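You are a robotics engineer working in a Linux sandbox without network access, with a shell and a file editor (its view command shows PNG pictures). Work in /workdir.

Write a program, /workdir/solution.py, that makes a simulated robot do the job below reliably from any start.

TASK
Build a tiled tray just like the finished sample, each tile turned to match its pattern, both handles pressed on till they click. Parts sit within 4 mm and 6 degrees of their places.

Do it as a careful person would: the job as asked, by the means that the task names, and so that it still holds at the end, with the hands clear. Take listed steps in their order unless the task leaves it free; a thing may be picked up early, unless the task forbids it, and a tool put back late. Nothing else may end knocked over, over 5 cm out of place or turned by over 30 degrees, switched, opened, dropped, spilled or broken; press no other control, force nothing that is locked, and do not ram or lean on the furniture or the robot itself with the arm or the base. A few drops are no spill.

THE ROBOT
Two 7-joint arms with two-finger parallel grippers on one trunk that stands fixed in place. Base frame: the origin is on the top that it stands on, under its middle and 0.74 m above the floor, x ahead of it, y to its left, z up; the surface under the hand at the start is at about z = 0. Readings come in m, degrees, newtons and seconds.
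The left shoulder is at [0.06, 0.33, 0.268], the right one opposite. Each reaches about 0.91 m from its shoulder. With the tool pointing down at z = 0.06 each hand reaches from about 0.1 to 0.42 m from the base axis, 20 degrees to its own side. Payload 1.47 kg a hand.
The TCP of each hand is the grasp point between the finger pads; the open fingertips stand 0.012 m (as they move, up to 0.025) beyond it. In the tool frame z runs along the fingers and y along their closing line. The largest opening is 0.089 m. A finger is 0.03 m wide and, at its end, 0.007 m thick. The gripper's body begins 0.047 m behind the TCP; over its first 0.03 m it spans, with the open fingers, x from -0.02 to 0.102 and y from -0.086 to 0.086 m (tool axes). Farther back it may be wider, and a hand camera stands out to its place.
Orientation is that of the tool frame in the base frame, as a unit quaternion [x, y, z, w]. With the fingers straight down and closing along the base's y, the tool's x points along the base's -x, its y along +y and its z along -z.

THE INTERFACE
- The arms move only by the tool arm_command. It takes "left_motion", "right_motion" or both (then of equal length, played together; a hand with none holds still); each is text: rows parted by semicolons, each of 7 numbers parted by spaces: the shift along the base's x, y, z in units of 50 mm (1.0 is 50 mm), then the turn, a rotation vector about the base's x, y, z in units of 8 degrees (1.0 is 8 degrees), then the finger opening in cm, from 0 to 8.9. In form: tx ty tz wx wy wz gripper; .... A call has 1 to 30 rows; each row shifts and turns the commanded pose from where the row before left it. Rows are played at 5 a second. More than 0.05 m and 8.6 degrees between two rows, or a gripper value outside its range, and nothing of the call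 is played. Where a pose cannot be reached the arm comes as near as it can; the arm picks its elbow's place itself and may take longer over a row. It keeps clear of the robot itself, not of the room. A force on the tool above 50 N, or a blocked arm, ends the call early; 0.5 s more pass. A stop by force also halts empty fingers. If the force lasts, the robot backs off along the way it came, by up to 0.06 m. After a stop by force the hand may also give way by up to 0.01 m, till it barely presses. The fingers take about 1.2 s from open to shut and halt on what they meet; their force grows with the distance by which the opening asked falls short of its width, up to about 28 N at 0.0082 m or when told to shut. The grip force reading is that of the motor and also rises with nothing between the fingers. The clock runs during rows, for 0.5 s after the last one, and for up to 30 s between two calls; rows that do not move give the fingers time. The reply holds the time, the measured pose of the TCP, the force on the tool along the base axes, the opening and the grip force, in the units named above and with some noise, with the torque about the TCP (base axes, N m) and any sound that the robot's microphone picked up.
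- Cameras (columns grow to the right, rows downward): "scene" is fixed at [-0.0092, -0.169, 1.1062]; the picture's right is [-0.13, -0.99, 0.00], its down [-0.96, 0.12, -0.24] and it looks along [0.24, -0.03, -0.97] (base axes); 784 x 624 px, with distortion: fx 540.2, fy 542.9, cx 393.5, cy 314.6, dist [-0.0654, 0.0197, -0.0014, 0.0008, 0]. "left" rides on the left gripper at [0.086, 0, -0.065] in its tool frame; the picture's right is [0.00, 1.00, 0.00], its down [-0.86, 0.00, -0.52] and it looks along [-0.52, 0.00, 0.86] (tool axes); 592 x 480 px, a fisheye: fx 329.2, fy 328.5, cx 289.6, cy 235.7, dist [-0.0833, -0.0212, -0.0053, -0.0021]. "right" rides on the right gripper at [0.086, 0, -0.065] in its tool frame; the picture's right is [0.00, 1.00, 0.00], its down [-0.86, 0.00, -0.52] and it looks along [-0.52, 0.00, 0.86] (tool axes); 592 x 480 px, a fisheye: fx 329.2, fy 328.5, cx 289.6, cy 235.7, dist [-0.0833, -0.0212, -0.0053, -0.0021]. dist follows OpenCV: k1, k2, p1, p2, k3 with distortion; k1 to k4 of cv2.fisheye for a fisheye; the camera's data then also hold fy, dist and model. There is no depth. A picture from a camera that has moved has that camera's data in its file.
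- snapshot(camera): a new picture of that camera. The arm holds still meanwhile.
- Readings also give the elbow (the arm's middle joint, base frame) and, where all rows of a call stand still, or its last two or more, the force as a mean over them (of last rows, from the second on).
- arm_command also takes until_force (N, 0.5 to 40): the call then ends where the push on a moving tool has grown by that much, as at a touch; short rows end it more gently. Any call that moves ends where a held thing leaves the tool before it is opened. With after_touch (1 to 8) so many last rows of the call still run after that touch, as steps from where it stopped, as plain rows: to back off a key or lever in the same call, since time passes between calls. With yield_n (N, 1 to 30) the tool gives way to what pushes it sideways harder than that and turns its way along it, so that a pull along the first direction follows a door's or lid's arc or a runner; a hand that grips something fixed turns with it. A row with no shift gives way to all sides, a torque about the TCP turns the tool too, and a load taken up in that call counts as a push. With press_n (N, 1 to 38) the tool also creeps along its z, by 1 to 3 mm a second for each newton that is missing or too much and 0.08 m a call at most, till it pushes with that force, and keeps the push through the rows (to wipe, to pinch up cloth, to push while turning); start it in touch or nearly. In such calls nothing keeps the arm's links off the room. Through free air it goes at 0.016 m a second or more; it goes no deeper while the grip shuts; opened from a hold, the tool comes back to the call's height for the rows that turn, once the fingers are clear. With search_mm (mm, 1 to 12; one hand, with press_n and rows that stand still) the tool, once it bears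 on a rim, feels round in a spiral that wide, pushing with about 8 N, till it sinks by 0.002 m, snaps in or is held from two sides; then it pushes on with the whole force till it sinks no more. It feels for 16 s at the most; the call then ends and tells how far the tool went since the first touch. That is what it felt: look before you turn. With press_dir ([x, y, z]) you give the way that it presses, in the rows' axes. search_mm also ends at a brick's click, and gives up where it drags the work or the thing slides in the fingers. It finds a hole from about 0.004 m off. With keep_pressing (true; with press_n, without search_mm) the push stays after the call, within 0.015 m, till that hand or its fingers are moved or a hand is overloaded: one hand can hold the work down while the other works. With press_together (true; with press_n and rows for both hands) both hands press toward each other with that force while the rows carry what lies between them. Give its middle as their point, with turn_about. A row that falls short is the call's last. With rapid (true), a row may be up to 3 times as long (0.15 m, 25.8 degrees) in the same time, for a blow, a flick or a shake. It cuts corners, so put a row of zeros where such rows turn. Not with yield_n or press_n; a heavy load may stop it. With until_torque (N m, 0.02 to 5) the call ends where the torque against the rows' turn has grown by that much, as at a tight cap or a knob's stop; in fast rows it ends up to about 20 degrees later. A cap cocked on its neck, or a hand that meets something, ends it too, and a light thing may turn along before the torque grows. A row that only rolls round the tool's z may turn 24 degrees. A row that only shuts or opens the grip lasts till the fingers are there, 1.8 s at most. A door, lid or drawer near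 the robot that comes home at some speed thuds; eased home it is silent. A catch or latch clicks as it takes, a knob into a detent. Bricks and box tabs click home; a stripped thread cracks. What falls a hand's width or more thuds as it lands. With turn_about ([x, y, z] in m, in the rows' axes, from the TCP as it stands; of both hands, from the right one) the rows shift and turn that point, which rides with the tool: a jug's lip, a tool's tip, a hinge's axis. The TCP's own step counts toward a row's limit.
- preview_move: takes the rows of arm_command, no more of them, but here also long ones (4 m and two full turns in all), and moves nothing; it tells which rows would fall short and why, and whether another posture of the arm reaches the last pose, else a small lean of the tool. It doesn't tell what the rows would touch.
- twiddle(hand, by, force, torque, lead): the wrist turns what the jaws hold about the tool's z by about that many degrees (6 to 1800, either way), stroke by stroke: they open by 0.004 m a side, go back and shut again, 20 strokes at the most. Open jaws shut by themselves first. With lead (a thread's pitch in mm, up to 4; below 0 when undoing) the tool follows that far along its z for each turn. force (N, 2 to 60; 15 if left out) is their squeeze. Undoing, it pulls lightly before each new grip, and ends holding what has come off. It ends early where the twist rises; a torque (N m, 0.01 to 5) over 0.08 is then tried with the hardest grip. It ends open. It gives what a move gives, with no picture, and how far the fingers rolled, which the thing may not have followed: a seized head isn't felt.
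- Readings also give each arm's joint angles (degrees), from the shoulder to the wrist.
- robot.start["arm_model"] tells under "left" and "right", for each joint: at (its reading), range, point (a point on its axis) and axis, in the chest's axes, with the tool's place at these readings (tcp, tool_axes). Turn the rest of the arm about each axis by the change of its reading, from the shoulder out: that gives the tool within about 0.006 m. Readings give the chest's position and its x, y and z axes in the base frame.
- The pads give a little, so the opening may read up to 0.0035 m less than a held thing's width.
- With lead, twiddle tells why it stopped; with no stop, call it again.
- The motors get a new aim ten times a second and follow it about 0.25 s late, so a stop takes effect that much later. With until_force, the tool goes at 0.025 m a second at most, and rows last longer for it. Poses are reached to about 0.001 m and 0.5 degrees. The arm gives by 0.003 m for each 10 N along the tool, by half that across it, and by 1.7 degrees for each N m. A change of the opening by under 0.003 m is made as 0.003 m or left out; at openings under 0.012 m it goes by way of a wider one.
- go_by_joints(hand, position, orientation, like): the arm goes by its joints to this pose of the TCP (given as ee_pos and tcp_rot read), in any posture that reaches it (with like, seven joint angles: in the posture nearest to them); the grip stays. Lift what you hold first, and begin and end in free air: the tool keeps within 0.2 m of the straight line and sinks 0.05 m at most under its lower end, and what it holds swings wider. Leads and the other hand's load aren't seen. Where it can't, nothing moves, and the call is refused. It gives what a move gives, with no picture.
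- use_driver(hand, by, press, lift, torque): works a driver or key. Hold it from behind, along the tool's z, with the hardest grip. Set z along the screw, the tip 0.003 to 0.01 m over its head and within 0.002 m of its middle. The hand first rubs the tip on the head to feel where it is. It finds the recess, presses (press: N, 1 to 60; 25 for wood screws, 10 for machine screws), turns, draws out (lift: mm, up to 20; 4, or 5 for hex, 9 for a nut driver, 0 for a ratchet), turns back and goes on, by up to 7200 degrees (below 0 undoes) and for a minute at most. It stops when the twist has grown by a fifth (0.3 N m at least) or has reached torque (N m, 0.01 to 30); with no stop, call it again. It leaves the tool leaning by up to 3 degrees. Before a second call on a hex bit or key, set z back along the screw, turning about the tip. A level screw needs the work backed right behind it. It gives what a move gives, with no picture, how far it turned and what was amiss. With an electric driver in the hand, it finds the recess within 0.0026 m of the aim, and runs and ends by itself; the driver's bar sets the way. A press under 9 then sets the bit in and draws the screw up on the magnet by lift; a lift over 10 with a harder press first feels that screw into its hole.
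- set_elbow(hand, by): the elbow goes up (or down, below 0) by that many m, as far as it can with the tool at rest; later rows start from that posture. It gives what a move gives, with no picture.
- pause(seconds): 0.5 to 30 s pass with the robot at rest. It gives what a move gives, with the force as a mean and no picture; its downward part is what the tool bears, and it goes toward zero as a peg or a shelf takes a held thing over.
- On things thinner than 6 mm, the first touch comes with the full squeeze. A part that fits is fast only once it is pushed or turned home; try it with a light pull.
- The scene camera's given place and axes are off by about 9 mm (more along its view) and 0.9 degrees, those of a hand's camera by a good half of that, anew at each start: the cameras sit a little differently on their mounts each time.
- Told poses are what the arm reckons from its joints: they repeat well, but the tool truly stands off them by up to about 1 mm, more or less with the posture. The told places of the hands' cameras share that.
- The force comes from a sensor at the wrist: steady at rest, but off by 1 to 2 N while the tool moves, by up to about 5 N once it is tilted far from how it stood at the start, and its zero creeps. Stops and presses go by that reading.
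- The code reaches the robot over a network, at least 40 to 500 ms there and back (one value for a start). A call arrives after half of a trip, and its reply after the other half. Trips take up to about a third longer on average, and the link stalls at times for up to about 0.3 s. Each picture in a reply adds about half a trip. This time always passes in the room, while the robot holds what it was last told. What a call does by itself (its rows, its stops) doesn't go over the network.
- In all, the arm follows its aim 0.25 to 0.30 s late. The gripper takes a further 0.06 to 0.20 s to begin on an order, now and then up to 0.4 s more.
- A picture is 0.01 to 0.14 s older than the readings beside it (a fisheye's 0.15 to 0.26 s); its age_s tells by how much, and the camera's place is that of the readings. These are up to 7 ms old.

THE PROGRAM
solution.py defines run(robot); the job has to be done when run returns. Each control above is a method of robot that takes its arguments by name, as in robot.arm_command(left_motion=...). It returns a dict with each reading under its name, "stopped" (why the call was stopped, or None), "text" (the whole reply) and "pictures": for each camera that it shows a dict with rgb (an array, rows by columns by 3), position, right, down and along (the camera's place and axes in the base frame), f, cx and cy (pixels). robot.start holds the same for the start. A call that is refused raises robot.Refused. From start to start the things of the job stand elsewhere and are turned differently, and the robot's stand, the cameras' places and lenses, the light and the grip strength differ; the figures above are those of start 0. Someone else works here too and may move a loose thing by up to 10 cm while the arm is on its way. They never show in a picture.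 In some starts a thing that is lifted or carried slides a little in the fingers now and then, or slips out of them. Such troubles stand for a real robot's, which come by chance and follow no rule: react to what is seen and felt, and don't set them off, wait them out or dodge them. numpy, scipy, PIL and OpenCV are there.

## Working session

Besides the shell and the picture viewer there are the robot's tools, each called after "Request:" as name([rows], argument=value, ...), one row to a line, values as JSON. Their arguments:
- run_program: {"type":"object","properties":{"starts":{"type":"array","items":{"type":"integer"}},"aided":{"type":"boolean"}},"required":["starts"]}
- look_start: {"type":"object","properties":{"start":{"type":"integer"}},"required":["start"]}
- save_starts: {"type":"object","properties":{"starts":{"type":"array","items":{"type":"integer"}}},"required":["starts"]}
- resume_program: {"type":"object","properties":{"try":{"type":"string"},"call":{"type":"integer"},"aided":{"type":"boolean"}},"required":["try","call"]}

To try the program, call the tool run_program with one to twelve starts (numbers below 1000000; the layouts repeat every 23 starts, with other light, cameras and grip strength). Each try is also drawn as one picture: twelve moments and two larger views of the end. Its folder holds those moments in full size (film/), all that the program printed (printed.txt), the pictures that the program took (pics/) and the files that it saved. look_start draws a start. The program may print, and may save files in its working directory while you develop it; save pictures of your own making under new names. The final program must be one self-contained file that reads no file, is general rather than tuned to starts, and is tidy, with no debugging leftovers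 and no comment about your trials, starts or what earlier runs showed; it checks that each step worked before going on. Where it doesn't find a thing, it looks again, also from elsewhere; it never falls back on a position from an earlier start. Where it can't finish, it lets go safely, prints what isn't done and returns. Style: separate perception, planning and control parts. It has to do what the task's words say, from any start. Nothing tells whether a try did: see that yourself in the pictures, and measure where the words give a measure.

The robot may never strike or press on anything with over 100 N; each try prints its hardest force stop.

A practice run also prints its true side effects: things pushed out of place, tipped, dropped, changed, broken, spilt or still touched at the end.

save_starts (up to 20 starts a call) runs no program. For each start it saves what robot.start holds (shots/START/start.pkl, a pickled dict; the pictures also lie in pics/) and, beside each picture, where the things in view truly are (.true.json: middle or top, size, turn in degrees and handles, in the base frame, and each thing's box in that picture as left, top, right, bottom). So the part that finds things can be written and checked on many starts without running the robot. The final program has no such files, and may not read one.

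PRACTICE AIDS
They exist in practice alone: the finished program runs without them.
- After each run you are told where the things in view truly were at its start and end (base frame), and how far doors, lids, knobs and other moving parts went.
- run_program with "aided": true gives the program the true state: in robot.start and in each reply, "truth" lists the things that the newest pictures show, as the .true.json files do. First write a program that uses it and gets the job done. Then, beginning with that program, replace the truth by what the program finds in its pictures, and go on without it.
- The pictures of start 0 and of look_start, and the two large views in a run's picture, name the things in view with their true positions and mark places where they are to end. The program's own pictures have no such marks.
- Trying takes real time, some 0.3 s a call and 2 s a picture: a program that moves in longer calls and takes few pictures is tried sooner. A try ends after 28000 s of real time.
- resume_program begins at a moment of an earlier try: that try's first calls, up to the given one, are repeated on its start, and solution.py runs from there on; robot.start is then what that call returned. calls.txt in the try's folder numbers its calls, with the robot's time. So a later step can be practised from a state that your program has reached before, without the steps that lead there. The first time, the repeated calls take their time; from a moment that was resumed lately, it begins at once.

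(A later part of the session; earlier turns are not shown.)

```bash
cd /workdir; cat src/e_plan.py
```

```text
# ======================================================================================
# Planning: the tray, the grips and free places
# ======================================================================================

LIFT = 0.055            # parts are carried this far above their places
TILE_PITCH = 0.0505     # along the finished tray
SPACED_PITCH = 0.064    # leaves room for the fingers between the tiles of a row
ROW_PITCH = 0.0512


def raised(placement, height):
    return shift(z=height) @ placement


class Slot:
    """A place for one part, in the frame of the tray's bottom. The part is first set down at its start."""

    def __init__(self, kind, place, start=None):
        self.kind, self.place, self.part = kind, place, None
        self.start = place if start is None else start

    def holds(self, placement):
        """Whether a part with that pose sits here, or on the way here from the start."""
        nearest = self.place.copy()
        nearest[0, 3] = np.clip(placement[0, 3], *sorted((self.start[0, 3], self.place[0, 3])))
        off = min(norm(apply(nearest @ half_turn, self.kind.corners) - apply(placement, self.kind.corners)).max()
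                  for half_turn in symmetries(self.kind))
        return off < (9 if self.kind is HANDLE else 5.5) * MM


def symmetries(kind):
    return [np.eye(4)] if kind in TILES else [np.eye(4), turn(Z, np.pi)]


def tile_slot(column, row):
    """The sample's pattern: blue borders face outward, and the two halves of the flower face each other."""
    if row and abs(column) > 1:
        kind, yaw = CORNER, np.arctan2(row, np.sign(column)) - np.pi / 4
    elif row or abs(column) > 1:
        kind, yaw = BORDER, np.arctan2(row, 0 if row else column)
    else:
        kind, yaw = FLOWER, np.arctan2(0, -column)
    return Slot(kind, *(flat_pose(column * pitch, row * ROW_PITCH, 9 * MM, yaw) for pitch in (TILE_PITCH, SPACED_PITCH)))


class Tray:
    """The tray's bottom and the slots on it."""

    def __init__(self, bottom):
        self.bottom = bottom
        self.long_rails = [Slot(LONG_RAIL, shift(0, side * 84.5 * MM, 10 * MM)) for side in (1, -1)]
        self.short_rails, self.handles = ([Slot(kind, flat_pose(side * 109.5 * MM, 0, height, np.pi / 2)) for side in (1, -1)]
                                          for kind, height in ((SHORT_RAIL, 10 * MM), (HANDLE, 60 * MM)))
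        self.rows = [[tile_slot(column, row) for column in (-1.5, -0.5, 0.5, 1.5)] for row in (1, -1, 0)]
        self.tiles = [slot for row in self.rows for slot in row]
        self.slots = self.long_rails + self.tiles + self.short_rails + self.handles

    def parts(self):
        return [self.bottom] + [slot.part for slot in self.slots if slot.part]

    def woodwork(self):
        return [part for part in self.parts() if "wood" in part.kind.colour]

    def move(self, change):
        for part in self.parts():
            part.pose = change @ part.pose

    def local(self, part):
        return inverse(self.bottom.pose) @ part.pose

    def row_end(self, row, outward):
        """How far a row's tiles reach toward one end of the tray."""
        return max((outward * apply(self.local(slot.part), slot.kind.corners)[:, 0]).max() for slot in row)

    def column(self, placement):
        """The slots in the three rows that are level with a tile's start."""
        return [min(row, key=lambda slot: abs(slot.start[0, 3] - placement[0, 3])) for row in self.rows]

    def gap_for(self, slot):
        """The room that the outer rows leave for a tile of the middle row."""
        return sum(abs(apply(self.local(other.part), other.kind.corners)[:, 1]).min() for other in self.column(slot.start)[:2])


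class Grip:
    """A way to hold a part: the tool's pose in the part's frame, and the width between the fingers."""

    def __init__(self, roll, yaw, pitch, along, tip_height, width, cost):
        self.pose = turn(X, roll) @ turn(Z, yaw) @ tool_pose((along, 0, tip_height), 0, pitch) @ shift(z=-fingertip(width))
        self.width, self.cost, self.roll, self.along = width, cost, roll, along


SLANTS = (0, 14 * DEG, 24 * DEG)    # a slanting hand reaches nearer to its base and farther from it


@functools.lru_cache(None)
def grips_of(kind, slant):
    """Families of grips; in each, the same grip from deep to shallow.

    Rails and handles are best held with one end right under the camera, where it can be measured.
    """
    pitches = {slant, -slant}
    if kind in TILES:
        return [[Grip(0, yaw, pitch, 0, -depth * MM, kind.width, (7.5 - depth) / 2) for depth in (7.5, 6, 4.5, 3)]
                for yaw in np.arange(4) * np.pi / 2 for pitch in pitches]
    best, families = 0.092 - kind.length / 2, []
    rolls = np.array([0, 90, -90, 180] + [95, -95, 30, -30, 60, -60] * (kind is HANDLE)) * DEG
    for roll, yaw, pitch, aside in itertools.product(rolls, (0, np.pi), pitches, (0, -0.016, -0.032, -0.06, 0.016, 0.032, 0.06)):
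        cost, upright = 40 * abs(aside), abs(np.sin(roll)) < 0.1
        if kind is not HANDLE:
            width, height = (kind.width, kind.height) if upright else (kind.height, kind.width)
            families.append([Grip(roll, yaw, pitch, best + aside, height / 2 - depth * MM, width, cost + (14 - depth) / 20)
                             for depth in (14, 8.5)])
        elif upright or abs(aside) < 0.04:
            families.append([Grip(roll, yaw, pitch, np.clip(best + aside, -0.05, 0.05), -depth * MM, 11 * MM, cost + (9 - depth) / 3)
                             for depth in (9, 6, 4.3, 3)])
    return families


def squared(held):
    """A part in the tool frame as the shut fingers leave it: midway between them and square to them."""
    side = held.pose[:3, abs(held.pose[1, :3]).argmax()]
    placement = pose(rotvec=unit(np.cross(side * np.sign(side[1]), Y)) * np.arccos(min(abs(side[1]), 1))) @ held.pose
    placement[:3, 3] = held.pose[:3, 3] * (1, 0, 1)
    return Part(held.kind, placement)


def part_spheres(part):
    """Small spheres along a part's edges, for checking the way on which it is carried."""
    points = [apply(part.pose @ solid.frame, np.array(list(itertools.product(
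        *(np.linspace(-half, half, int(half / 0.025) + 2) if half > 0.0075 else [0] for half in solid.half)))))
        for solid in part.kind.solids]
    return np.c_[np.vstack(points), np.full(sum(map(len, points)), 0.005)]


def suits_mounting(kind, grip):
    return kind in TILES or (grip.roll == 0 and kind.length / 2 + grip.along < 0.1)


def tool_tilt(tool):
    return np.pi - tilt_of(tool)


def finger_room(tool, openings, boxes):
    """How far the fingers' ends stay from some boxes and from the bench."""
    spheres = moved_spheres(tool, np.vstack([finger_spheres(opening) for opening in openings]))
    return (np.minimum(box_gaps(spheres[:, :3], *boxes).min(-1), spheres[:, 2]) - spheres[:, 3]).min()


def pick_options(part, slant, grip_costs, others):
    """Ways to come down on a part with room for the fingers; grip_costs gives None for grips of no use."""
    boxes, options = boxes_of([other for other in others if other is not part]), []
    for family in grips_of(part.kind, slant):
        tilt = tool_tilt(part.pose @ family[0].pose)
        if tilt > 28 * DEG:
            continue
        for grip, (slack, squeeze) in itertools.product(family, ((0.012, 0), (0.007, 0.8))):
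            tool = part.pose @ grip.pose
            if finger_room(tool, (grip.width, grip.width + slack), boxes) > 0 and grip_costs(grip) is not None:
                cramped = finger_room(raised(tool, 2 * MM), (grip.width + slack + 0.006,), boxes) < 0
                options.append(Reach([raised(tool, LIFT), tool], grip.cost + grip_costs(grip) + squeeze + cramped + 4 * tilt,
                                     part=part, grip=grip, opening=grip.width + slack))
                break
    return options


def over_the_tray(tray, tool):
    """A tool pose shifted till its camera looks out over the tray's edges: from outside, shadows blur them."""
    camera = inverse(tray.bottom.pose) @ tool @ NOMINAL_MOUNT
    ahead = abs(np.cross(camera[:3, 0], Z))[:2]
    inside = np.array([BOARD.length, BOARD.width]) / 2 - 0.04 + 0.028 * ahead
    step = np.clip(camera[:2, 3], -inside, inside) - camera[:2, 3]
    return shift(*tray.bottom.pose[:3, :2] @ step) @ tool


def mount_options(tray, slot, held, width, others):
    """Ways to lower a held part, given with its pose in the tool frame, into a slot with room for the fingers.

    They begin with lookouts: a rail or a handle shows best beside the tray, and the tray from above it.
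    """
    beside = shift(*0.035 * tray.bottom.pose[:3, :3] @ unit(slot.place[:3, 3] * (1, 1, 0)))
    options = []
    for half_turn in symmetries(slot.kind):
        place = slot.start @ half_turn
        tool = tray.bottom.pose @ place @ inverse(held.pose)
        across = slot.kind in TILES and abs(tool[:3, 1] @ tray.bottom.pose[:3, 0]) < 0.9
        if not across and finger_room(tool, (width, width + 0.006), boxes_of(others)) > -0.3 * MM:
            above = raised(tool, LIFT)
            way = [over_the_tray(tray, above), above, tool]
            options.append(Reach(way, 0.0 if slot.kind in TILES else 1.5, place=place))
            if slot.kind not in TILES:
                options.append(Reach([beside @ above, *way], place=place))
    return options


class Pins:
    """Tool poses for a held rail or handle over its two pins, given the pose in which it is to sit on them.

    End 0 is the one under the camera, and x points toward it. An offset (x, y of end 0, y of end 1) and
    two heights say where the holes are, counted from the tops of their pins.
    """

    def __init__(self, seat, held):
        self.span, self.mouth, self.length = {LONG_RAIL: (0.219, -0.01, PIN_TOP), SHORT_RAIL: (0.169, 0.0, PIN_TOP - 0.01),
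                                              HANDLE: (0.169, -0.04, PIN_TOP - 0.02)}[held.kind]
        hole = turn(Z, np.pi * (held.pose[0, 0] < 0)) @ shift(self.span / 2, 0, self.mouth)
        self.top, self.in_hole = seat @ hole @ shift(z=self.length), inverse(held.pose @ hole)

    def tool(self, offset, heights):
        near, far = np.c_[[offset[0]] * 2, offset[1:], heights]
        return self.top @ pose(near, np.cross(X, near - far) / self.span) @ self.in_hole

    def hole(self, tool, end):
        """Where one hole is for a pose of the tool."""
        along = end * self.span * X
        return apply(inverse(self.top) @ tool @ inverse(self.in_hole), -along) + along

    def correct(self, near, far):
        """Takes it that the holes were level with the pins' tops when they seemed to be at these heights."""
        self.in_hole = pose((near - self.mouth) * Z, Y * (far - near) / self.span) @ shift(z=self.mouth) @ self.in_hole


class PinSearch:
    """Weighted guesses at the offset for which the holes truly line up with the pins. Each dip narrows them down."""

    PLAY = 0.95 * MM
    END_SEEMS_SHORT = 1.0 * MM      # to the camera, which looks at it from above

    def __init__(self, chance):
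        x, y, skew = chance.standard_t(4, (3, 4000)) * [[0.65], [0.55], [0.75]] * MM
        self.chance, self.guesses, self.weights = chance, np.c_[x - self.END_SEEMS_SHORT, y, y + skew], np.ones(len(x))

    def takes(self, spots, end):
        """For each guess, how likely a hole at some spots is to take its pin."""
        off = norm(spots[..., None, :] - self.guesses[:, [0, 1 + end]])
        return 0.5 + 0.5 * np.tanh((self.PLAY - off) / (0.3 * MM))

    def likeliest(self, end):
        """The best offset to try for one end; the far one is tried with the near one on its pin."""
        offsets = self.chance.choice(self.guesses, 300, p=self.weights / self.weights.sum())
        if end == 0:
            offsets[:, 2] = offsets[:, 1]
        chances = np.prod([self.takes(offsets[:, [0, 1 + each]], each) for each in range(end + 1)], 0)
        return offsets[np.argmax(chances @ self.weights)]

    def note(self, spot, end, sank):
        chances = self.takes(spot, end)
        self.weights *= 0.002 + chances if sank else 1.03 - chances

    def middle(self):
        return np.average(self.guesses, 0, self.weights)


def spiral(count):
    """Offsets in a plane that spread evenly outward from zero, each about 1.8 from its neighbours."""
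    steps = np.arange(count)
    return np.sqrt(steps)[:, None] * np.c_[np.cos(2.4 * steps), np.sin(2.4 * steps)]


PASSING_SLACK = 0.02


def hands_apart(a, b, width):
    """Whether two hands can be on one part at once, with these poses in its frame."""
    hand = np.vstack([hand_spheres(width + PASSING_SLACK), finger_spheres(width + PASSING_SLACK)])
    return sphere_gaps(apply(a, hand[:, :3]), hand[:, 3], apply(b, hand[:, :3]), hand[:, 3]) > 0.008


def passing_options(held, grips, leftward, rack):
    """Ways to hold a part out in the air so that the other hand can take it with one of some grips; the best first."""
    giving, options = inverse(held.pose), []
    for grip, end in itertools.product(grips, (1, -1)):
        across = unit((giving - grip.pose)[:3, 2] * (0, 1, 1)) * (1 if leftward else -1)
        level = np.eye(4)
        level[:3, :3] = end * X, across, np.cross(end * X, across)
        flatness = (level @ (giving + grip.pose))[2, 2] / 2
        if flatness > 0.1 or not hands_apart(giving, grip.pose, grip.width):
            continue
        for y, z in itertools.product((-0.1, -0.05, 0, 0.05), (0.1, 0.13, 0.17, 0.22)):
            meeting = shift(0.36, y, z) @ level
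            given, taken = meeting @ giving, meeting @ grip.pose
            cost = grip.cost + flatness + 10 * z + 3 * abs(y) + 10 * max(y - rack.pose[1, 3], 0)
            options.append(Reach([given, given @ shift(z=-0.08)], cost, grip=grip, taking=[taken @ shift(z=-0.08), taken]))
    return sorted(options, key=lambda option: option.cost)


def set_down_options(held, width, base, area, others, bottom):
    """Ways to leave a held part on a free bit of the bench round an arm's base, with the hand nearly upright."""
    tool = min((Part(held.kind, turn(X, roll)).resting().pose @ inverse(held.pose) for roll in rolls_of(held.kind)), key=tool_tilt)
    hand = moved_spheres(tool, np.vstack([hand_spheres(width + 0.008), finger_spheres(width), finger_spheres(width + 0.008)]))
    tool = raised(tool, max(0.8 * MM - (hand[:, 2] - hand[:, 3]).min(), 0))
    spine = np.linspace(-1, 1, 9)[:, None] * X * held.kind.length / 2
    boxes, options = boxes_of(others), []
    for radius, heading, yaw in itertools.product((0.3, 0.37, 0.44, 0.52, 0.6), np.arange(-110, 111, 10) * DEG, np.arange(8) * np.pi / 4):
        spot = flat_pose(*(base + radius * rotations(Z, heading) @ X), heading + yaw)
        points = apply(spot, spine)
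        room = min(box_gaps(points, *boxes).min(), (points[:, :2] - area[0]).min(), (area[1] - points[:, :2]).min())
        if room > held.kind.width / 2 + 0.035:
            down = spot @ tool
            options.append(Reach([raised(down, LIFT), down],
                                 3 * abs(radius - 0.38) + 20 * max(0.09 - room, 0)
                                 + 20 * max(0.12 - box_gaps(points, *boxes_of([bottom])).min(), 0), spot=spot))
    return options


WORKING_POINTS = grid((-0.135, -0.07, 0, 0.07, 0.135), (-0.085, -0.04, 0.04, 0.085)).reshape(-1, 3)
TRAY_COVER = grid(np.linspace(-0.1175, 0.1175, 13), np.linspace(-0.0925, 0.0925, 11)).reshape(-1, 3)


def cramping(points, fixtures):
    """By how much the hand lacks room when it works at some points, for each leading index."""
    points = points * (1, 1, 0)
    lacks = [0.06 - box_gaps(points + 0.09 * Z, *boxes_of(fixtures)).min(-1), 0.18 - norm(points)]
    lacks += [0.225 - norm(points - (0.06, y, 0)) for y in (0.33, -0.33)]
    return np.maximum(np.max(lacks, axis=(0, -1)), 0)


def in_the_way(placements, part, margin):
    """Whether a part is within a margin of the tray's bottom at any of some poses."""
    points = np.vstack([apply(placement, TRAY_COVER) for placement in placements])
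    heights = part.corners()[:, 2]
    return min(box_gaps(points * (1, 1, 0) + height * Z, *boxes_of([part])).min()
               for height in np.linspace(heights.min(), heights.max(), 4)) < margin


def roomier_place(bottom, fixtures, rack, loose):
    """A pose nearby to slide the tray's bottom to and the loose parts in its way; None if it would not be worth it."""
    steps = np.array(list(itertools.product(np.arange(-9, 10) * 0.01, np.arange(-8, 9) * 0.015, np.arange(-8, 9) * 9 * DEG)))
    goals = np.array([shift(x, y) @ bottom.pose @ turn(Z, yaw) for x, y, yaw in steps])
    lacks = cramping(rotate(goals[:, None, :3, :3], WORKING_POINTS) + goals[:, None, :3, 3], fixtures)
    costs = 12 * lacks + norm(steps[:, :2]) + 0.12 * abs(steps[:, 2])
    best, least = None, costs[len(costs) // 2] - 0.06
    for index in np.argsort(costs):
        if costs[index] >= least:
            break
        way = [blend(bottom.pose, goals[index], share) for share in (0.25, 0.5, 0.75, 1)]
        if not in_the_way(way, rack, 0.006) and not in_the_way(way[-1:], rack, 0.025):
            blockers = [part for part in loose if in_the_way(way, part, 0.008)]
            if costs[index] + 0.04 * len(blockers) < least:
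                best, least = (goals[index], blockers), costs[index] + 0.04 * len(blockers)
    return best
```

```bash
cd /workdir; cat src/d_arm.py; cat dev.py; cat edit.py
```

```text
# ======================================================================================
# Planning: the arms and the room they move in
# ======================================================================================

def hand_spheres(opening):
    """Gripper and camera in the tool frame, without the flat ends of the fingers."""
    tip, half = fingertip(opening), opening / 2
    parts = [beads(0.041, (0, 0, -0.15), (0, 0, -0.085)), beads(0.021, (0.045, 0, -0.105), (0.088, 0, -0.07))]
    for side in (1, -1):
        parts += [beads(0.02, (0, side * 0.04, -0.088), (0, side * (half + 0.023), tip - 0.063), step=0.02),
                  beads(0.016, (0, side * (half + 0.006), tip - 0.035))]
    return np.vstack(parts)


def finger_spheres(opening):
    """The flat ends of the fingers in the tool frame."""
    return np.array([(x, side * (opening / 2 + 0.0035), fingertip(opening) - back, 0.0035)
                     for x in np.linspace(-0.012, 0.012, 5) for side in (1, -1) for back in (0.0035, 0.012)])


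class Arm:
    """Kinematics of one arm. Links and axes are those of the right arm folded up; the left one mirrors it."""

    FOLDED = np.array([0, 0, 0, np.pi, 0, 0, 0])
    POINTS = np.array([(0, 0, .268), (0, 0, .268), (0, 0, .561), (.0525, 0, .561), (.13, 0, .2185),
                       (.13, 0, .2185), (.206, 0, .1215)])
    TOOL = pose((.206, 0, -.0285), X * np.pi)
    LINKS = (beads(.048, (0, 0, .05), (0, 0, .15)),
             beads(.048, (0, 0, .19), (0, 0, .268), (0, .04, .268)),
             beads(.047, (0, .085, .268), (0, .085, .375), (0, 0, .385), (0, 0, .44)),
             beads(.046, (0, 0, .48), (.0525, 0, .561), (.0525, -.04, .561)),
             beads(.045, (.0525, -.08, .561), (.13, -.08, .48), (.13, 0, .48), (.13, 0, .42)),
             np.vstack([beads(.042, (.13, 0, .385), (.13, -.01, .35)),
                        beads(.033, (.13, -.04, .335), (.13, -.07, .29), (.13, -.072, .2185))]),
             beads(.043, (.13, -.035, .2185), (.13, .04, .2185), (.206, 0, .2185), (.206, 0, .16)))
    LIMIT_MARGIN = 7 * DEG

    def __init__(self, side, model):
        self.side = side
        mirror = 1 if side == "right" else -1
        self.base = np.array([*model["point"][0][:2], 0.0])
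        self.axes = np.array([Z * mirror, Y, Z * mirror, Y, -Z * mirror, Y, -Z * mirror])
        self.points = self.POINTS + self.base
        self.tool = shift(*self.base) @ self.TOOL
        self.links = [moved_spheres(shift(*self.base), link * [1, mirror, 1, 1]) for link in self.LINKS]
        self.low, self.high = np.array(model["range"]).T * DEG + [[self.LIMIT_MARGIN], [-self.LIMIT_MARGIN]]
        self.high[3] += DEG                             # near the base the elbow has to fold nearly shut
        self.low[3], self.low[5] = 45 * DEG, 10 * DEG   # neither the elbow nor the wrist is ever straight

    def frames(self, postures):
        """How each link is moved from the folded arm: [..., 8, 4, 4]."""
        postures = np.asarray(postures) - self.FOLDED
        frames = [np.broadcast_to(np.eye(4), postures.shape[:-1] + (4, 4))]
        for joint, (axis, point) in enumerate(zip(self.axes, self.points)):
            step = frames[0].copy()
            step[..., :3, :3] = rotations(axis, postures[..., joint])
            step[..., :3, 3] = point - step[..., :3, :3] @ point
            frames.append(frames[-1] @ step)
        return np.stack(frames, -3)

    def tool_poses(self, postures):
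        return self.frames(postures)[..., 7, :, :] @ self.tool

    def spheres(self, postures, hand):
        """Centres [..., n, 3], radii and link numbers of the arm with the given spheres on its tool."""
        links = self.links + [moved_spheres(self.tool, hand)]
        frames = self.frames(postures)
        centres = [link[:, :3] @ np.swapaxes(frames[..., i, :3, :3], -1, -2) + frames[..., i, None, :3, 3]
                   for i, link in enumerate(links)]
        numbers = np.repeat(np.arange(8), [len(link) for link in links])
        return np.concatenate(centres, -2), np.vstack(links)[:, 3], numbers

    def postures(self, tool):
        """Postures within the joints' ranges that reach a pose, in closed form for a sweep of the last joint."""
        axes, shoulder, elbow, wrist = self.axes, self.points[0], self.points[3], self.points[4]
        roll = np.tile(np.linspace(self.low[6], self.high[6], 57), 4)
        first, second = np.repeat([[0, 0, 1, 1], [0, 1, 0, 1]], 57, axis=1)
        moved = tool @ inverse(self.tool)
        wrist_turn = moved[:3, :3] @ rotations(axes[6], -roll)
        centre = apply(moved, self.points[6]) + rotate(wrist_turn, wrist - self.points[6])
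        fore, upper = wrist - elbow, shoulder - elbow
        bend = angles_giving(axes[3], fore, upper, (fore @ fore + upper @ upper - norm(centre - shoulder) ** 2) / 2)[1]
        from_fore = elbow - wrist + rotate(rotations(axes[3], -bend), upper)
        from_wrist = unrotate(wrist_turn, shoulder - centre)
        twist = np.choose(first, angles_giving(axes[4], axes[5], from_fore, dot(axes[5], from_wrist)))
        nod = angle_about(axes[5], from_wrist, unrotate(rotations(axes[4], twist), from_fore))
        lower = rotations(axes[3], bend) @ rotations(axes[4], twist) @ rotations(axes[5], nod)
        upper_turn = wrist_turn @ np.swapaxes(lower, -1, -2)
        lean = np.choose(second, angles_giving(axes[1], axes[2], axes[0], rotate(upper_turn, axes[2]) @ axes[0]))
        swing = angle_about(axes[0], rotate(rotations(axes[1], lean), axes[2]), rotate(upper_turn, axes[2]))
        rest = np.swapaxes(rotations(axes[0], swing) @ rotations(axes[1], lean), -1, -2) @ upper_turn
        swivel = angle_about(axes[2], X, rotate(rest, X))
        found = wrap(np.c_[swing, lean, swivel, bend, twist, nod, roll]) + self.FOLDED
        return found[self.within_range(found)]

    def within_range(self, postures, slack=0.0):
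        return ((postures >= self.low - slack - 1e-9) & (postures <= self.high + slack + 1e-9)).all(-1)

    def follow(self, postures, goal, steps=4):
        """Where postures drift when rows take the tool straight to a goal: [steps, n, 7]; nan if they fail."""
        start, trail = self.tool_poses(postures[0]), []
        for share in np.arange(1, steps + 1) / steps:
            aim = blend(start, goal, share)
            for _ in range(2):
                frames = self.frames(postures)
                tools = frames[:, 7] @ self.tool
                axes = rotate(frames[:, :7, :3, :3], self.axes)
                points = rotate(frames[:, :7, :3, :3], self.points) + frames[:, :7, :3, 3]
                jacobian = np.concatenate([np.cross(axes, tools[:, None, :3, 3] - points), axes], -1)
                twist = np.cross(tools[:, :3, :3], aim[:3, :3], axis=-2).sum(-1) / 2
                error = np.c_[aim[:3, 3] - tools[:, :3, 3], twist]
                gram = np.swapaxes(jacobian, 1, 2) @ jacobian + 1e-5 * np.eye(6)
                postures = postures + rotate(jacobian, np.linalg.solve(gram, error[..., None])[..., 0])
            reached = norm(self.tool_poses(postures)[:, :3, 3] - aim[:3, 3]) < MM
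            trail.append(np.where(reached[:, None], postures, np.nan))
        return np.array(trail)

    def awkwardness(self, postures):
        """Small for an upright elbow, an untwisted forearm and joints far from their stops."""
        elbow = self.frames(postures)[..., 3, :, :] @ np.append(self.points[3], 1)
        room = np.minimum(postures - self.low, self.high - postures)
        return (0.5 * abs(postures[..., 2]) + 0.5 * abs(postures[..., 4]) + 0.15 * postures[..., 4] ** 2
                + 3 * (0.57 - elbow[..., 2]) + 2 * np.maximum(0.25 - room, 0).sum(-1))


MAST = np.vstack([beads(.05, (0, 0, .03), (0, 0, .05)), beads(.035, (.05, 0, .09), (-.08, 0, .09)),
                  beads(.022, (0, 0, .12), (-.2, 0, .8))])


def sphere_gaps(centres, radii, others, other_radii):
    """The least gap between two sets of spheres, for each leading index."""
    squares = (dot(centres, centres)[..., None] + dot(others, others)[..., None, :]
               - 2 * centres @ np.swapaxes(others, -1, -2))
    return (np.sqrt(np.maximum(squares, 0)) - radii[:, None] - other_radii).min((-1, -2))


def self_gaps(centres, radii, links):
    pairs = ((links <= 1, links >= 4), (links == 2, links >= 5), ((links == 3) | (links == 4), links == 7))
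    gaps = [sphere_gaps(centres[..., a, :], radii[a], centres[..., b, :], radii[b]) for a, b in pairs]
    forearm = sphere_gaps(centres[..., links == 5, :], radii[links == 5], centres[..., links == 7, :], radii[links == 7])
    return np.min(gaps + [forearm + 0.01], 0)


class Obstacles:
    """All that one arm has to keep clear of."""

    def __init__(self, arm, fixtures, parts, other_arm_spheres):
        self.arm, self.other = arm, other_arm_spheres
        self.fixtures = boxes_of(fixtures) if fixtures else None
        self.parts = boxes_of(parts) if parts else None

    def gaps(self, postures, hand):
        """For each posture, the room to spare toward tall things, and toward the bench and the parts on it."""
        centres, radii, links = self.arm.spheres(postures, hand)
        gap = self_gaps(centres, radii, links) - 0.015
        centres, radii = centres[..., links > 1, :], radii[links > 1]
        tall = [gap, sphere_gaps(centres, radii, MAST[:, :3], MAST[:, 3]) - 0.012,
                sphere_gaps(centres, radii, *self.other) - 0.025]
        if self.fixtures:
            tall.append((box_gaps(centres, *self.fixtures).min(-1) - radii).min(-1) - 0.008)
        low = centres[..., 2] - radii
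        near = low < 0.1
        if self.parts and near.any():
            low[near] = np.minimum(low[near], box_gaps(centres[near], *self.parts).min(-1)
                                   - np.broadcast_to(radii, low.shape)[near])
        return np.min(tall, 0), low.min(-1)

    def clear(self, postures, hand, above=0.0):
        tall, low = self.gaps(postures, hand)
        return (tall > 0) & (low > above)


class Reach:
    """A way to use an arm: the tool's poses from the first on, the posture for the first, and what it costs."""

    def __init__(self, poses, cost=0.0, **details):
        self.poses, self.cost, self.posture = poses, cost, None
        self.__dict__.update(details)


def travel(a, b):
    return norm((a - b) * (1, 1, .7, 1, .7, .5, .35))


def best_reach(obstacles, options, hand, start=None):
    """The cheapest option for which the arm has a posture that is clear all along; None if there is none."""
    arm = obstacles.arm
    postures = [arm.postures(option.poses[0]) for option in options]
    owners = np.repeat(np.arange(len(options)), [len(found) for found in postures])
    if not len(owners):
        return None
    postures = np.vstack(postures)
    costs = arm.awkwardness(postures) + np.array([option.cost for option in options])[owners]
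    if start is not None:
        costs += 0.5 * travel(postures, start)
    best, order = None, np.argsort(costs)
    for batch in np.array_split(order, len(order) // 40 + 1):
        if best and costs[batch[0]] > best.cost:
            break
        batch = batch[obstacles.clear(postures[batch], hand)]
        for owner in np.unique(owners[batch]):
            chosen = batch[owners[batch] == owner]
            trail = postures[chosen][None]
            for goal in options[owner].poses[1:]:
                alive = np.isfinite(trail[-1]).all(-1)
                chosen, trail = chosen[alive], trail[:, alive]
                if len(chosen):
                    trail = np.concatenate([trail, arm.follow(trail[-1], goal)])
            alive = arm.within_range(trail, 2 * DEG).all(0)
            if not alive.any():
                continue
            chosen, trail = chosen[alive], trail[:, alive]
            tall, low = (gap.min(0) for gap in obstacles.gaps(trail, hand))
            total = np.where((tall > 0) & (low > 0), costs[chosen] + 50 * np.maximum(0.025 - tall, 0), np.inf)
            if total.min() < (best.cost if best else np.inf):
                best = Reach(**{k: v for k, v in vars(options[owner]).items() if k != "cost"}, cost=total.min())
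                best.posture = postures[chosen[total.argmin()]]
    return best


# Lean of the shoulder and bend of the elbow, in degrees, for stops on a way that is not straight.
STOPOVERS = np.array([(-25, 110), (-5, 110), (15, 110), (-25, 140), (-5, 140), (-16, 155), (-25, 163)])


def plan_route(obstacles, start, goal, hand, refused, carrying):
    """Postures to pass on the way to a goal, each leg straight in the joints; None if no way is clear.

    Legs like those that the robot has refused are left out. A load is kept low, so that it has not far to fall.
    """
    arm = obstacles.arm
    ends = np.array([start, goal])
    tall_floor, low_floor = (min(want, gap.min() - 0.003) for want, gap in zip((0.005, 0.012), obstacles.gaps(ends, hand)))

    @functools.lru_cache(None)
    def leg_clear(i, j):
        if any(travel(nodes[i], a) + travel(nodes[j], b) < 0.45 for a, b in refused):
            return False
        postures = np.linspace(nodes[i], nodes[j], int(travel(nodes[i], nodes[j]) / 0.06) + 4)
        tall, low = obstacles.gaps(postures, hand)
        path = arm.tool_poses(postures)[:, :3, 3]
        bulge = norm(path - np.linspace(path[0], path[-1], len(path))).max()
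        return (tall.min() > tall_floor and low.min() > low_floor and bulge < 0.18
                and path[:, 2].min() > min(path[0, 2], path[-1, 2]) - 0.035)

    nodes = [start, goal]
    if leg_clear(0, 1):
        return [goal]
    stops = [arm.follow(end[None], shift(z=rise) @ arm.tool_poses(end))[-1, 0] for end in ends for rise in (0.04, 0.12, 0.22)]
    for share, (lean, bend) in itertools.product((0, .25, .5, .75, 1), STOPOVERS * DEG):
        swing, _, swivel, _, _, _, roll = (1 - share) * start + share * goal
        stops.append(np.array([swing + swivel, lean, 0, bend, 0, np.pi - lean - bend, roll]))
        stops.append(np.array([swing, lean, swivel, bend, 0, np.pi - lean - bend, roll]))
    stops = np.array(stops)
    stops = stops[arm.within_range(stops, 2 * DEG)]
    nodes += list(stops[obstacles.clear(stops, hand, 0.012)])
    heights = arm.tool_poses(np.array(nodes))[:, 2, 3]
    lengths = travel(np.array(nodes)[:, None], np.array(nodes)[None]) + 0.3 + 15 * carrying * np.maximum(heights - 0.09, 0)
    for _ in range(400):
        total, before = dijkstra(lengths, indices=0, return_predecessors=True)
        if total[1] > 100:
            return None
        path = [1]
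        while path[0] != 0:
            path.insert(0, before[path[0]])
        blocked = next(((i, j) for i, j in zip(path, path[1:]) if not leg_clear(i, j)), None)
        if blocked is None:
            return [nodes[i] for i in path[1:]]
        lengths[blocked] = 1000
    return None


def viewing_options(target, distance, unlike=None):
    """Tool poses from which the camera has a point in its clear field; costlier if turned like a given yaw."""
    options = []
    in_tool = apply(NOMINAL_MOUNT, np.array([0, -np.sin(12 * DEG), np.cos(12 * DEG)]) * distance)
    for yaw, pitch in itertools.product(np.arange(0, 360, 30) * DEG, (0, 15 * DEG, -15 * DEG)):
        tool = tool_pose((0, 0, 0), yaw, pitch)
        tool[:3, 3] = target - apply(tool, in_tool)
        cost = 0.0 if pitch >= 0 else 0.8
        if unlike is not None:
            cost += sum(3 * max(1 - abs(wrap(yaw - other)) / (75 * DEG), 0) for other in unlike)
        options.append(Reach([tool], cost, yaw=yaw))
    return options



# ---- development wrapper ----
import pickle, time, traceback, sys, builtins
np.set_printoptions(precision=2, suppress=True, linewidth=170)
_LOG = []; MAX_CALLS = 1500
def note(*a): _LOG.append(' '.join(str(x) for x in a))
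def print(*a):
    if a and not isinstance(a[-1], Trouble) and isinstance(a[-1], Exception): a = a + (traceback.format_exc(),)
    note('>>>', *a); builtins.print('#%d' % (len(_REC.log) - 1), *a)
def _show(p): return '%s %s y%.2f t%.1f' % (p.kind.name, p.pose[:3, 3] * 1000, yaw_of(p.pose) / DEG, tilt_of(p.pose) / DEG)
class Recorder:
    def __init__(s, robot):
        s.robot, s.start, s.Refused, s.log, s.pics = robot, robot.start, robot.Refused, [], 0
        s.keep('start', {}, robot.start)
    def keep(s, name, kw, r):
        if not isinstance(r, str):
            r = dict(r); r['pictures'] = {c: {k: v for k, v in p.items() if k != 'rgb'} for c, p in (r.get('pictures') or {}).items()}
        s.log.append((name, kw, r))
    def __getattr__(s, name):
        def call(**kw):
            if len(s.log) > MAX_CALLS: raise KeyboardInterrupt
            try: r = getattr(s.robot, name)(**kw)
            except s.Refused as e:
                s.keep(name, kw, str(e)); note('   #%d %s REFUSED %s' % (len(s.log) - 1, name, e), np.round(kw.get('like', 0))); raise
            s.keep(name, kw, r)
            h = kw.get('hand') or ('left' if 'left_motion' in kw else 'right')
            if name != 'snapshot':
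                q = np.array(r[h + '_joint angles'])
                more = (' offlike %.0f' % abs(q - kw['like']).max()) if 'like' in kw else ' ' + str({k: v for k, v in kw.items() if 'motion' not in k} or '')
                extra = {k: v for k, v in r.items() if not k.startswith(('left', 'right', 'chest', 'stopped', 'hardest', 'stops so')) and k not in ('t', 'text', 'pictures', 'truth')}
                note('   #%d t%.0f %s %s p%s q%s F%s w%.1f/%.0f%s %s %s' % (len(s.log) - 1, r['t'], name[:3], h[0], (np.array(r[h + '_ee_pos']) * 1000).round(1), q.round().astype(int), r[h + '_contact_force'], r[h + '_gripper_width'] * 1000, r[h + '_gripper_force'], more, (r['stopped'] or '')[:150].replace('the force on the tool changed by as much as was asked; the commanded pose now lies on the row', 'TOUCH|').split('|')[0], extra or ''))
            else: s.pics += 1; note('   #%d snap %d' % (len(s.log) - 1, s.pics))
            return r
        return call
def _trace(owner, name, after=None, before=None):
    f = owner[name] if isinstance(owner, dict) else getattr(owner, name)
    def g(*a, **k):
        caller = sys._getframe(1).f_code.co_name
        if before: note(name.upper(), before(*a, **k))
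        r = f(*a, **k)
        if after:
            t = after(caller, r, *a, **k)
            if t: note('      ', name, '<' + caller, t)
        return r
    owner.__setitem__(name, g) if isinstance(owner, dict) else setattr(owner, name, g)
_G = globals()
_trace(_G, 'fit_part', lambda c, r, v, p, *a: c in ('part_in', 'measure_held') and 'm%.2f moved %s %s' % (r[1], (inverse(v[0].tool) @ r[0].pose - inverse(v[0].tool) @ p.pose)[:3, 3] * 1000, v[0].tool[:3, :3].T @ rotvec_of(r[0].pose @ inverse(p.pose)) / DEG))
_trace(_G, 'fit_loose', lambda c, r, v, p, *a: c in ('pick', 'set_down') and 'm%.2f %s moved %s' % (r[1], _show(r[0]), (r[0].pose - p.pose)[:3, 3] * 1000))
_trace(_G, 'fit_outlines', lambda c, r, v, p, *a: c in ('fit_tray',) and 'm%.2f moved %s %.2f' % (r[1], (r[0] @ p[0].pose - p[0].pose)[:3, 3] * 1000, yaw_of(r[0]) / DEG))
_trace(_G, 'calibrate', lambda c, r, cam, *a: '%s %s %s' % (r, (inverse(NOMINAL_MOUNT) @ cam.mount)[:3, 3] * 1000, rotvec_of(inverse(NOMINAL_MOUNT) @ cam.mount) * 1000))
_trace(Cell, 'take_stock', lambda c, r, s, *a: 'missing %s\n' % r + '\n'.join('          ' + ('loose ' if p in s.loose else '') + _show(p) for p in s.parts()))
_trace(Hand, 'feel', lambda c, r, s, g, *a: '%s %s' % ((s.tool - g)[:3, 3] * 1000, rotvec_of(s.tool @ inverse(g)) / DEG))
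_trace(Pins, 'hole', lambda c, r, s, t, e: '%d %s' % (e, r * 1000))
_trace(PinSearch, 'middle', lambda c, r, s: '%s' % (r * 1000))
_trace(Builder, 'fill', before=lambda s, slot: '%s %s cpu %.0f' % (slot.kind.name, slot.place[:2, 3] * 1000, time.process_time()))
_trace(Builder, 'pick', before=lambda s, h, r: '%s %s cost %.1f tilt %.0f roll %.0f along %.0f open %.0f' % (h.side, _show(r.part), r.cost, tool_tilt(r.poses[0]) / DEG, r.grip.roll / DEG, r.grip.along * 1000, r.opening * 1000))
for _n in ('mount', 'set_down', 'push_row', 'widen_gap', 'press_handle', 'recover', 'slide_tray', 'shift_aside', 'pass_on'): _trace(Builder, _n, before=lambda *a: '')
_trace(Builder, 'measure_tiles', lambda c, r, s: '\n' + '\n'.join('        ' + ' '.join('%s%5.1f' % ((s.cell.tray.local(t.part) - t.place)[:2, 3] * 1000, yaw_of(inverse(t.place) @ s.cell.tray.local(t.part)) / DEG) for t in row) for row in s.cell.tray.rows))
_trace(Tray, 'gap_for', lambda c, r, *a: '%.1f' % (r * 1000))
_FITS, _CELLS = [], []
_trace(Cell, '__init__', lambda c, r, s, *a: _CELLS.append(s))
def _pk(ps): return [(p.kind.name, p.pose.copy()) for p in ps]
_look = Hand.look
def _look2(s):
    v = _look(s); v.call = len(_REC.log) - 1; return v
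Hand.look = _look2
def _keep(owner, name, what):
    f = getattr(owner, name)
    def g(s, *a, **k):
        _FITS.append((name, len(_REC.log) - 1, dict(what(s, *a, **k), scenery=_pk(s.scenery()), tray=_pk(s.tray.parts()) if s.tray else None)))
        return f(s, *a, **k)
    setattr(owner, name, g)
_keep(Cell, 'fit_tray', lambda s, views, hand=None: dict(views=[v.call for v in views], held=_pk([hand.held]) if hand and hand.held else []))
_keep(Cell, 'measure_held', lambda s, hand, view: dict(views=[view.call], held=_pk([hand.held]), width=hand.held_width))
_keep(Cell, 'take_stock', lambda s, views, earlier: dict(views=[v.call for v in views]))
_run = run
def run(robot):
    global _REC
    _REC = rec = Recorder(robot); t0 = time.process_time()
    try: _run(rec)
    except BaseException: print(traceback.format_exc()[-600:])
    print('cpu %.0f' % (time.process_time() - t0), 'pics', rec.pics)
    pickle.dump((_FITS, {h.side: (h.camera.mount, h.camera.white) for h in _CELLS[0].hands}), open('fits.pkl', 'wb'))
    if type(robot).__name__ not in ('Replay', 'Mock'):
        pickle.dump(rec.log, open('log.pkl', 'wb')); open('trace.txt', 'w').write('\n'.join(_LOG) + '\n')
def sub(path, old, new, count=1):
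    s=open(path).read(); assert s.count(old)>=1, (path, old); assert count!=1 or s.count(old)==1, (path, old, s.count(old)); open(path,'w').write(s.replace(old,new))
def between(path, start, end, new):
    s=open(path).read(); i=s.index(start); j=s.index(end,i) if end else len(s); open(path,'w').write(s[:i]+new+s[j:])
A,B,C,S,D,E,F,G,H=['/workdir/src/%s.py'%n for n in 'a_base b_parts c_see c_shape d_arm e_plan f_hand g_cell h_build'.split()]
```

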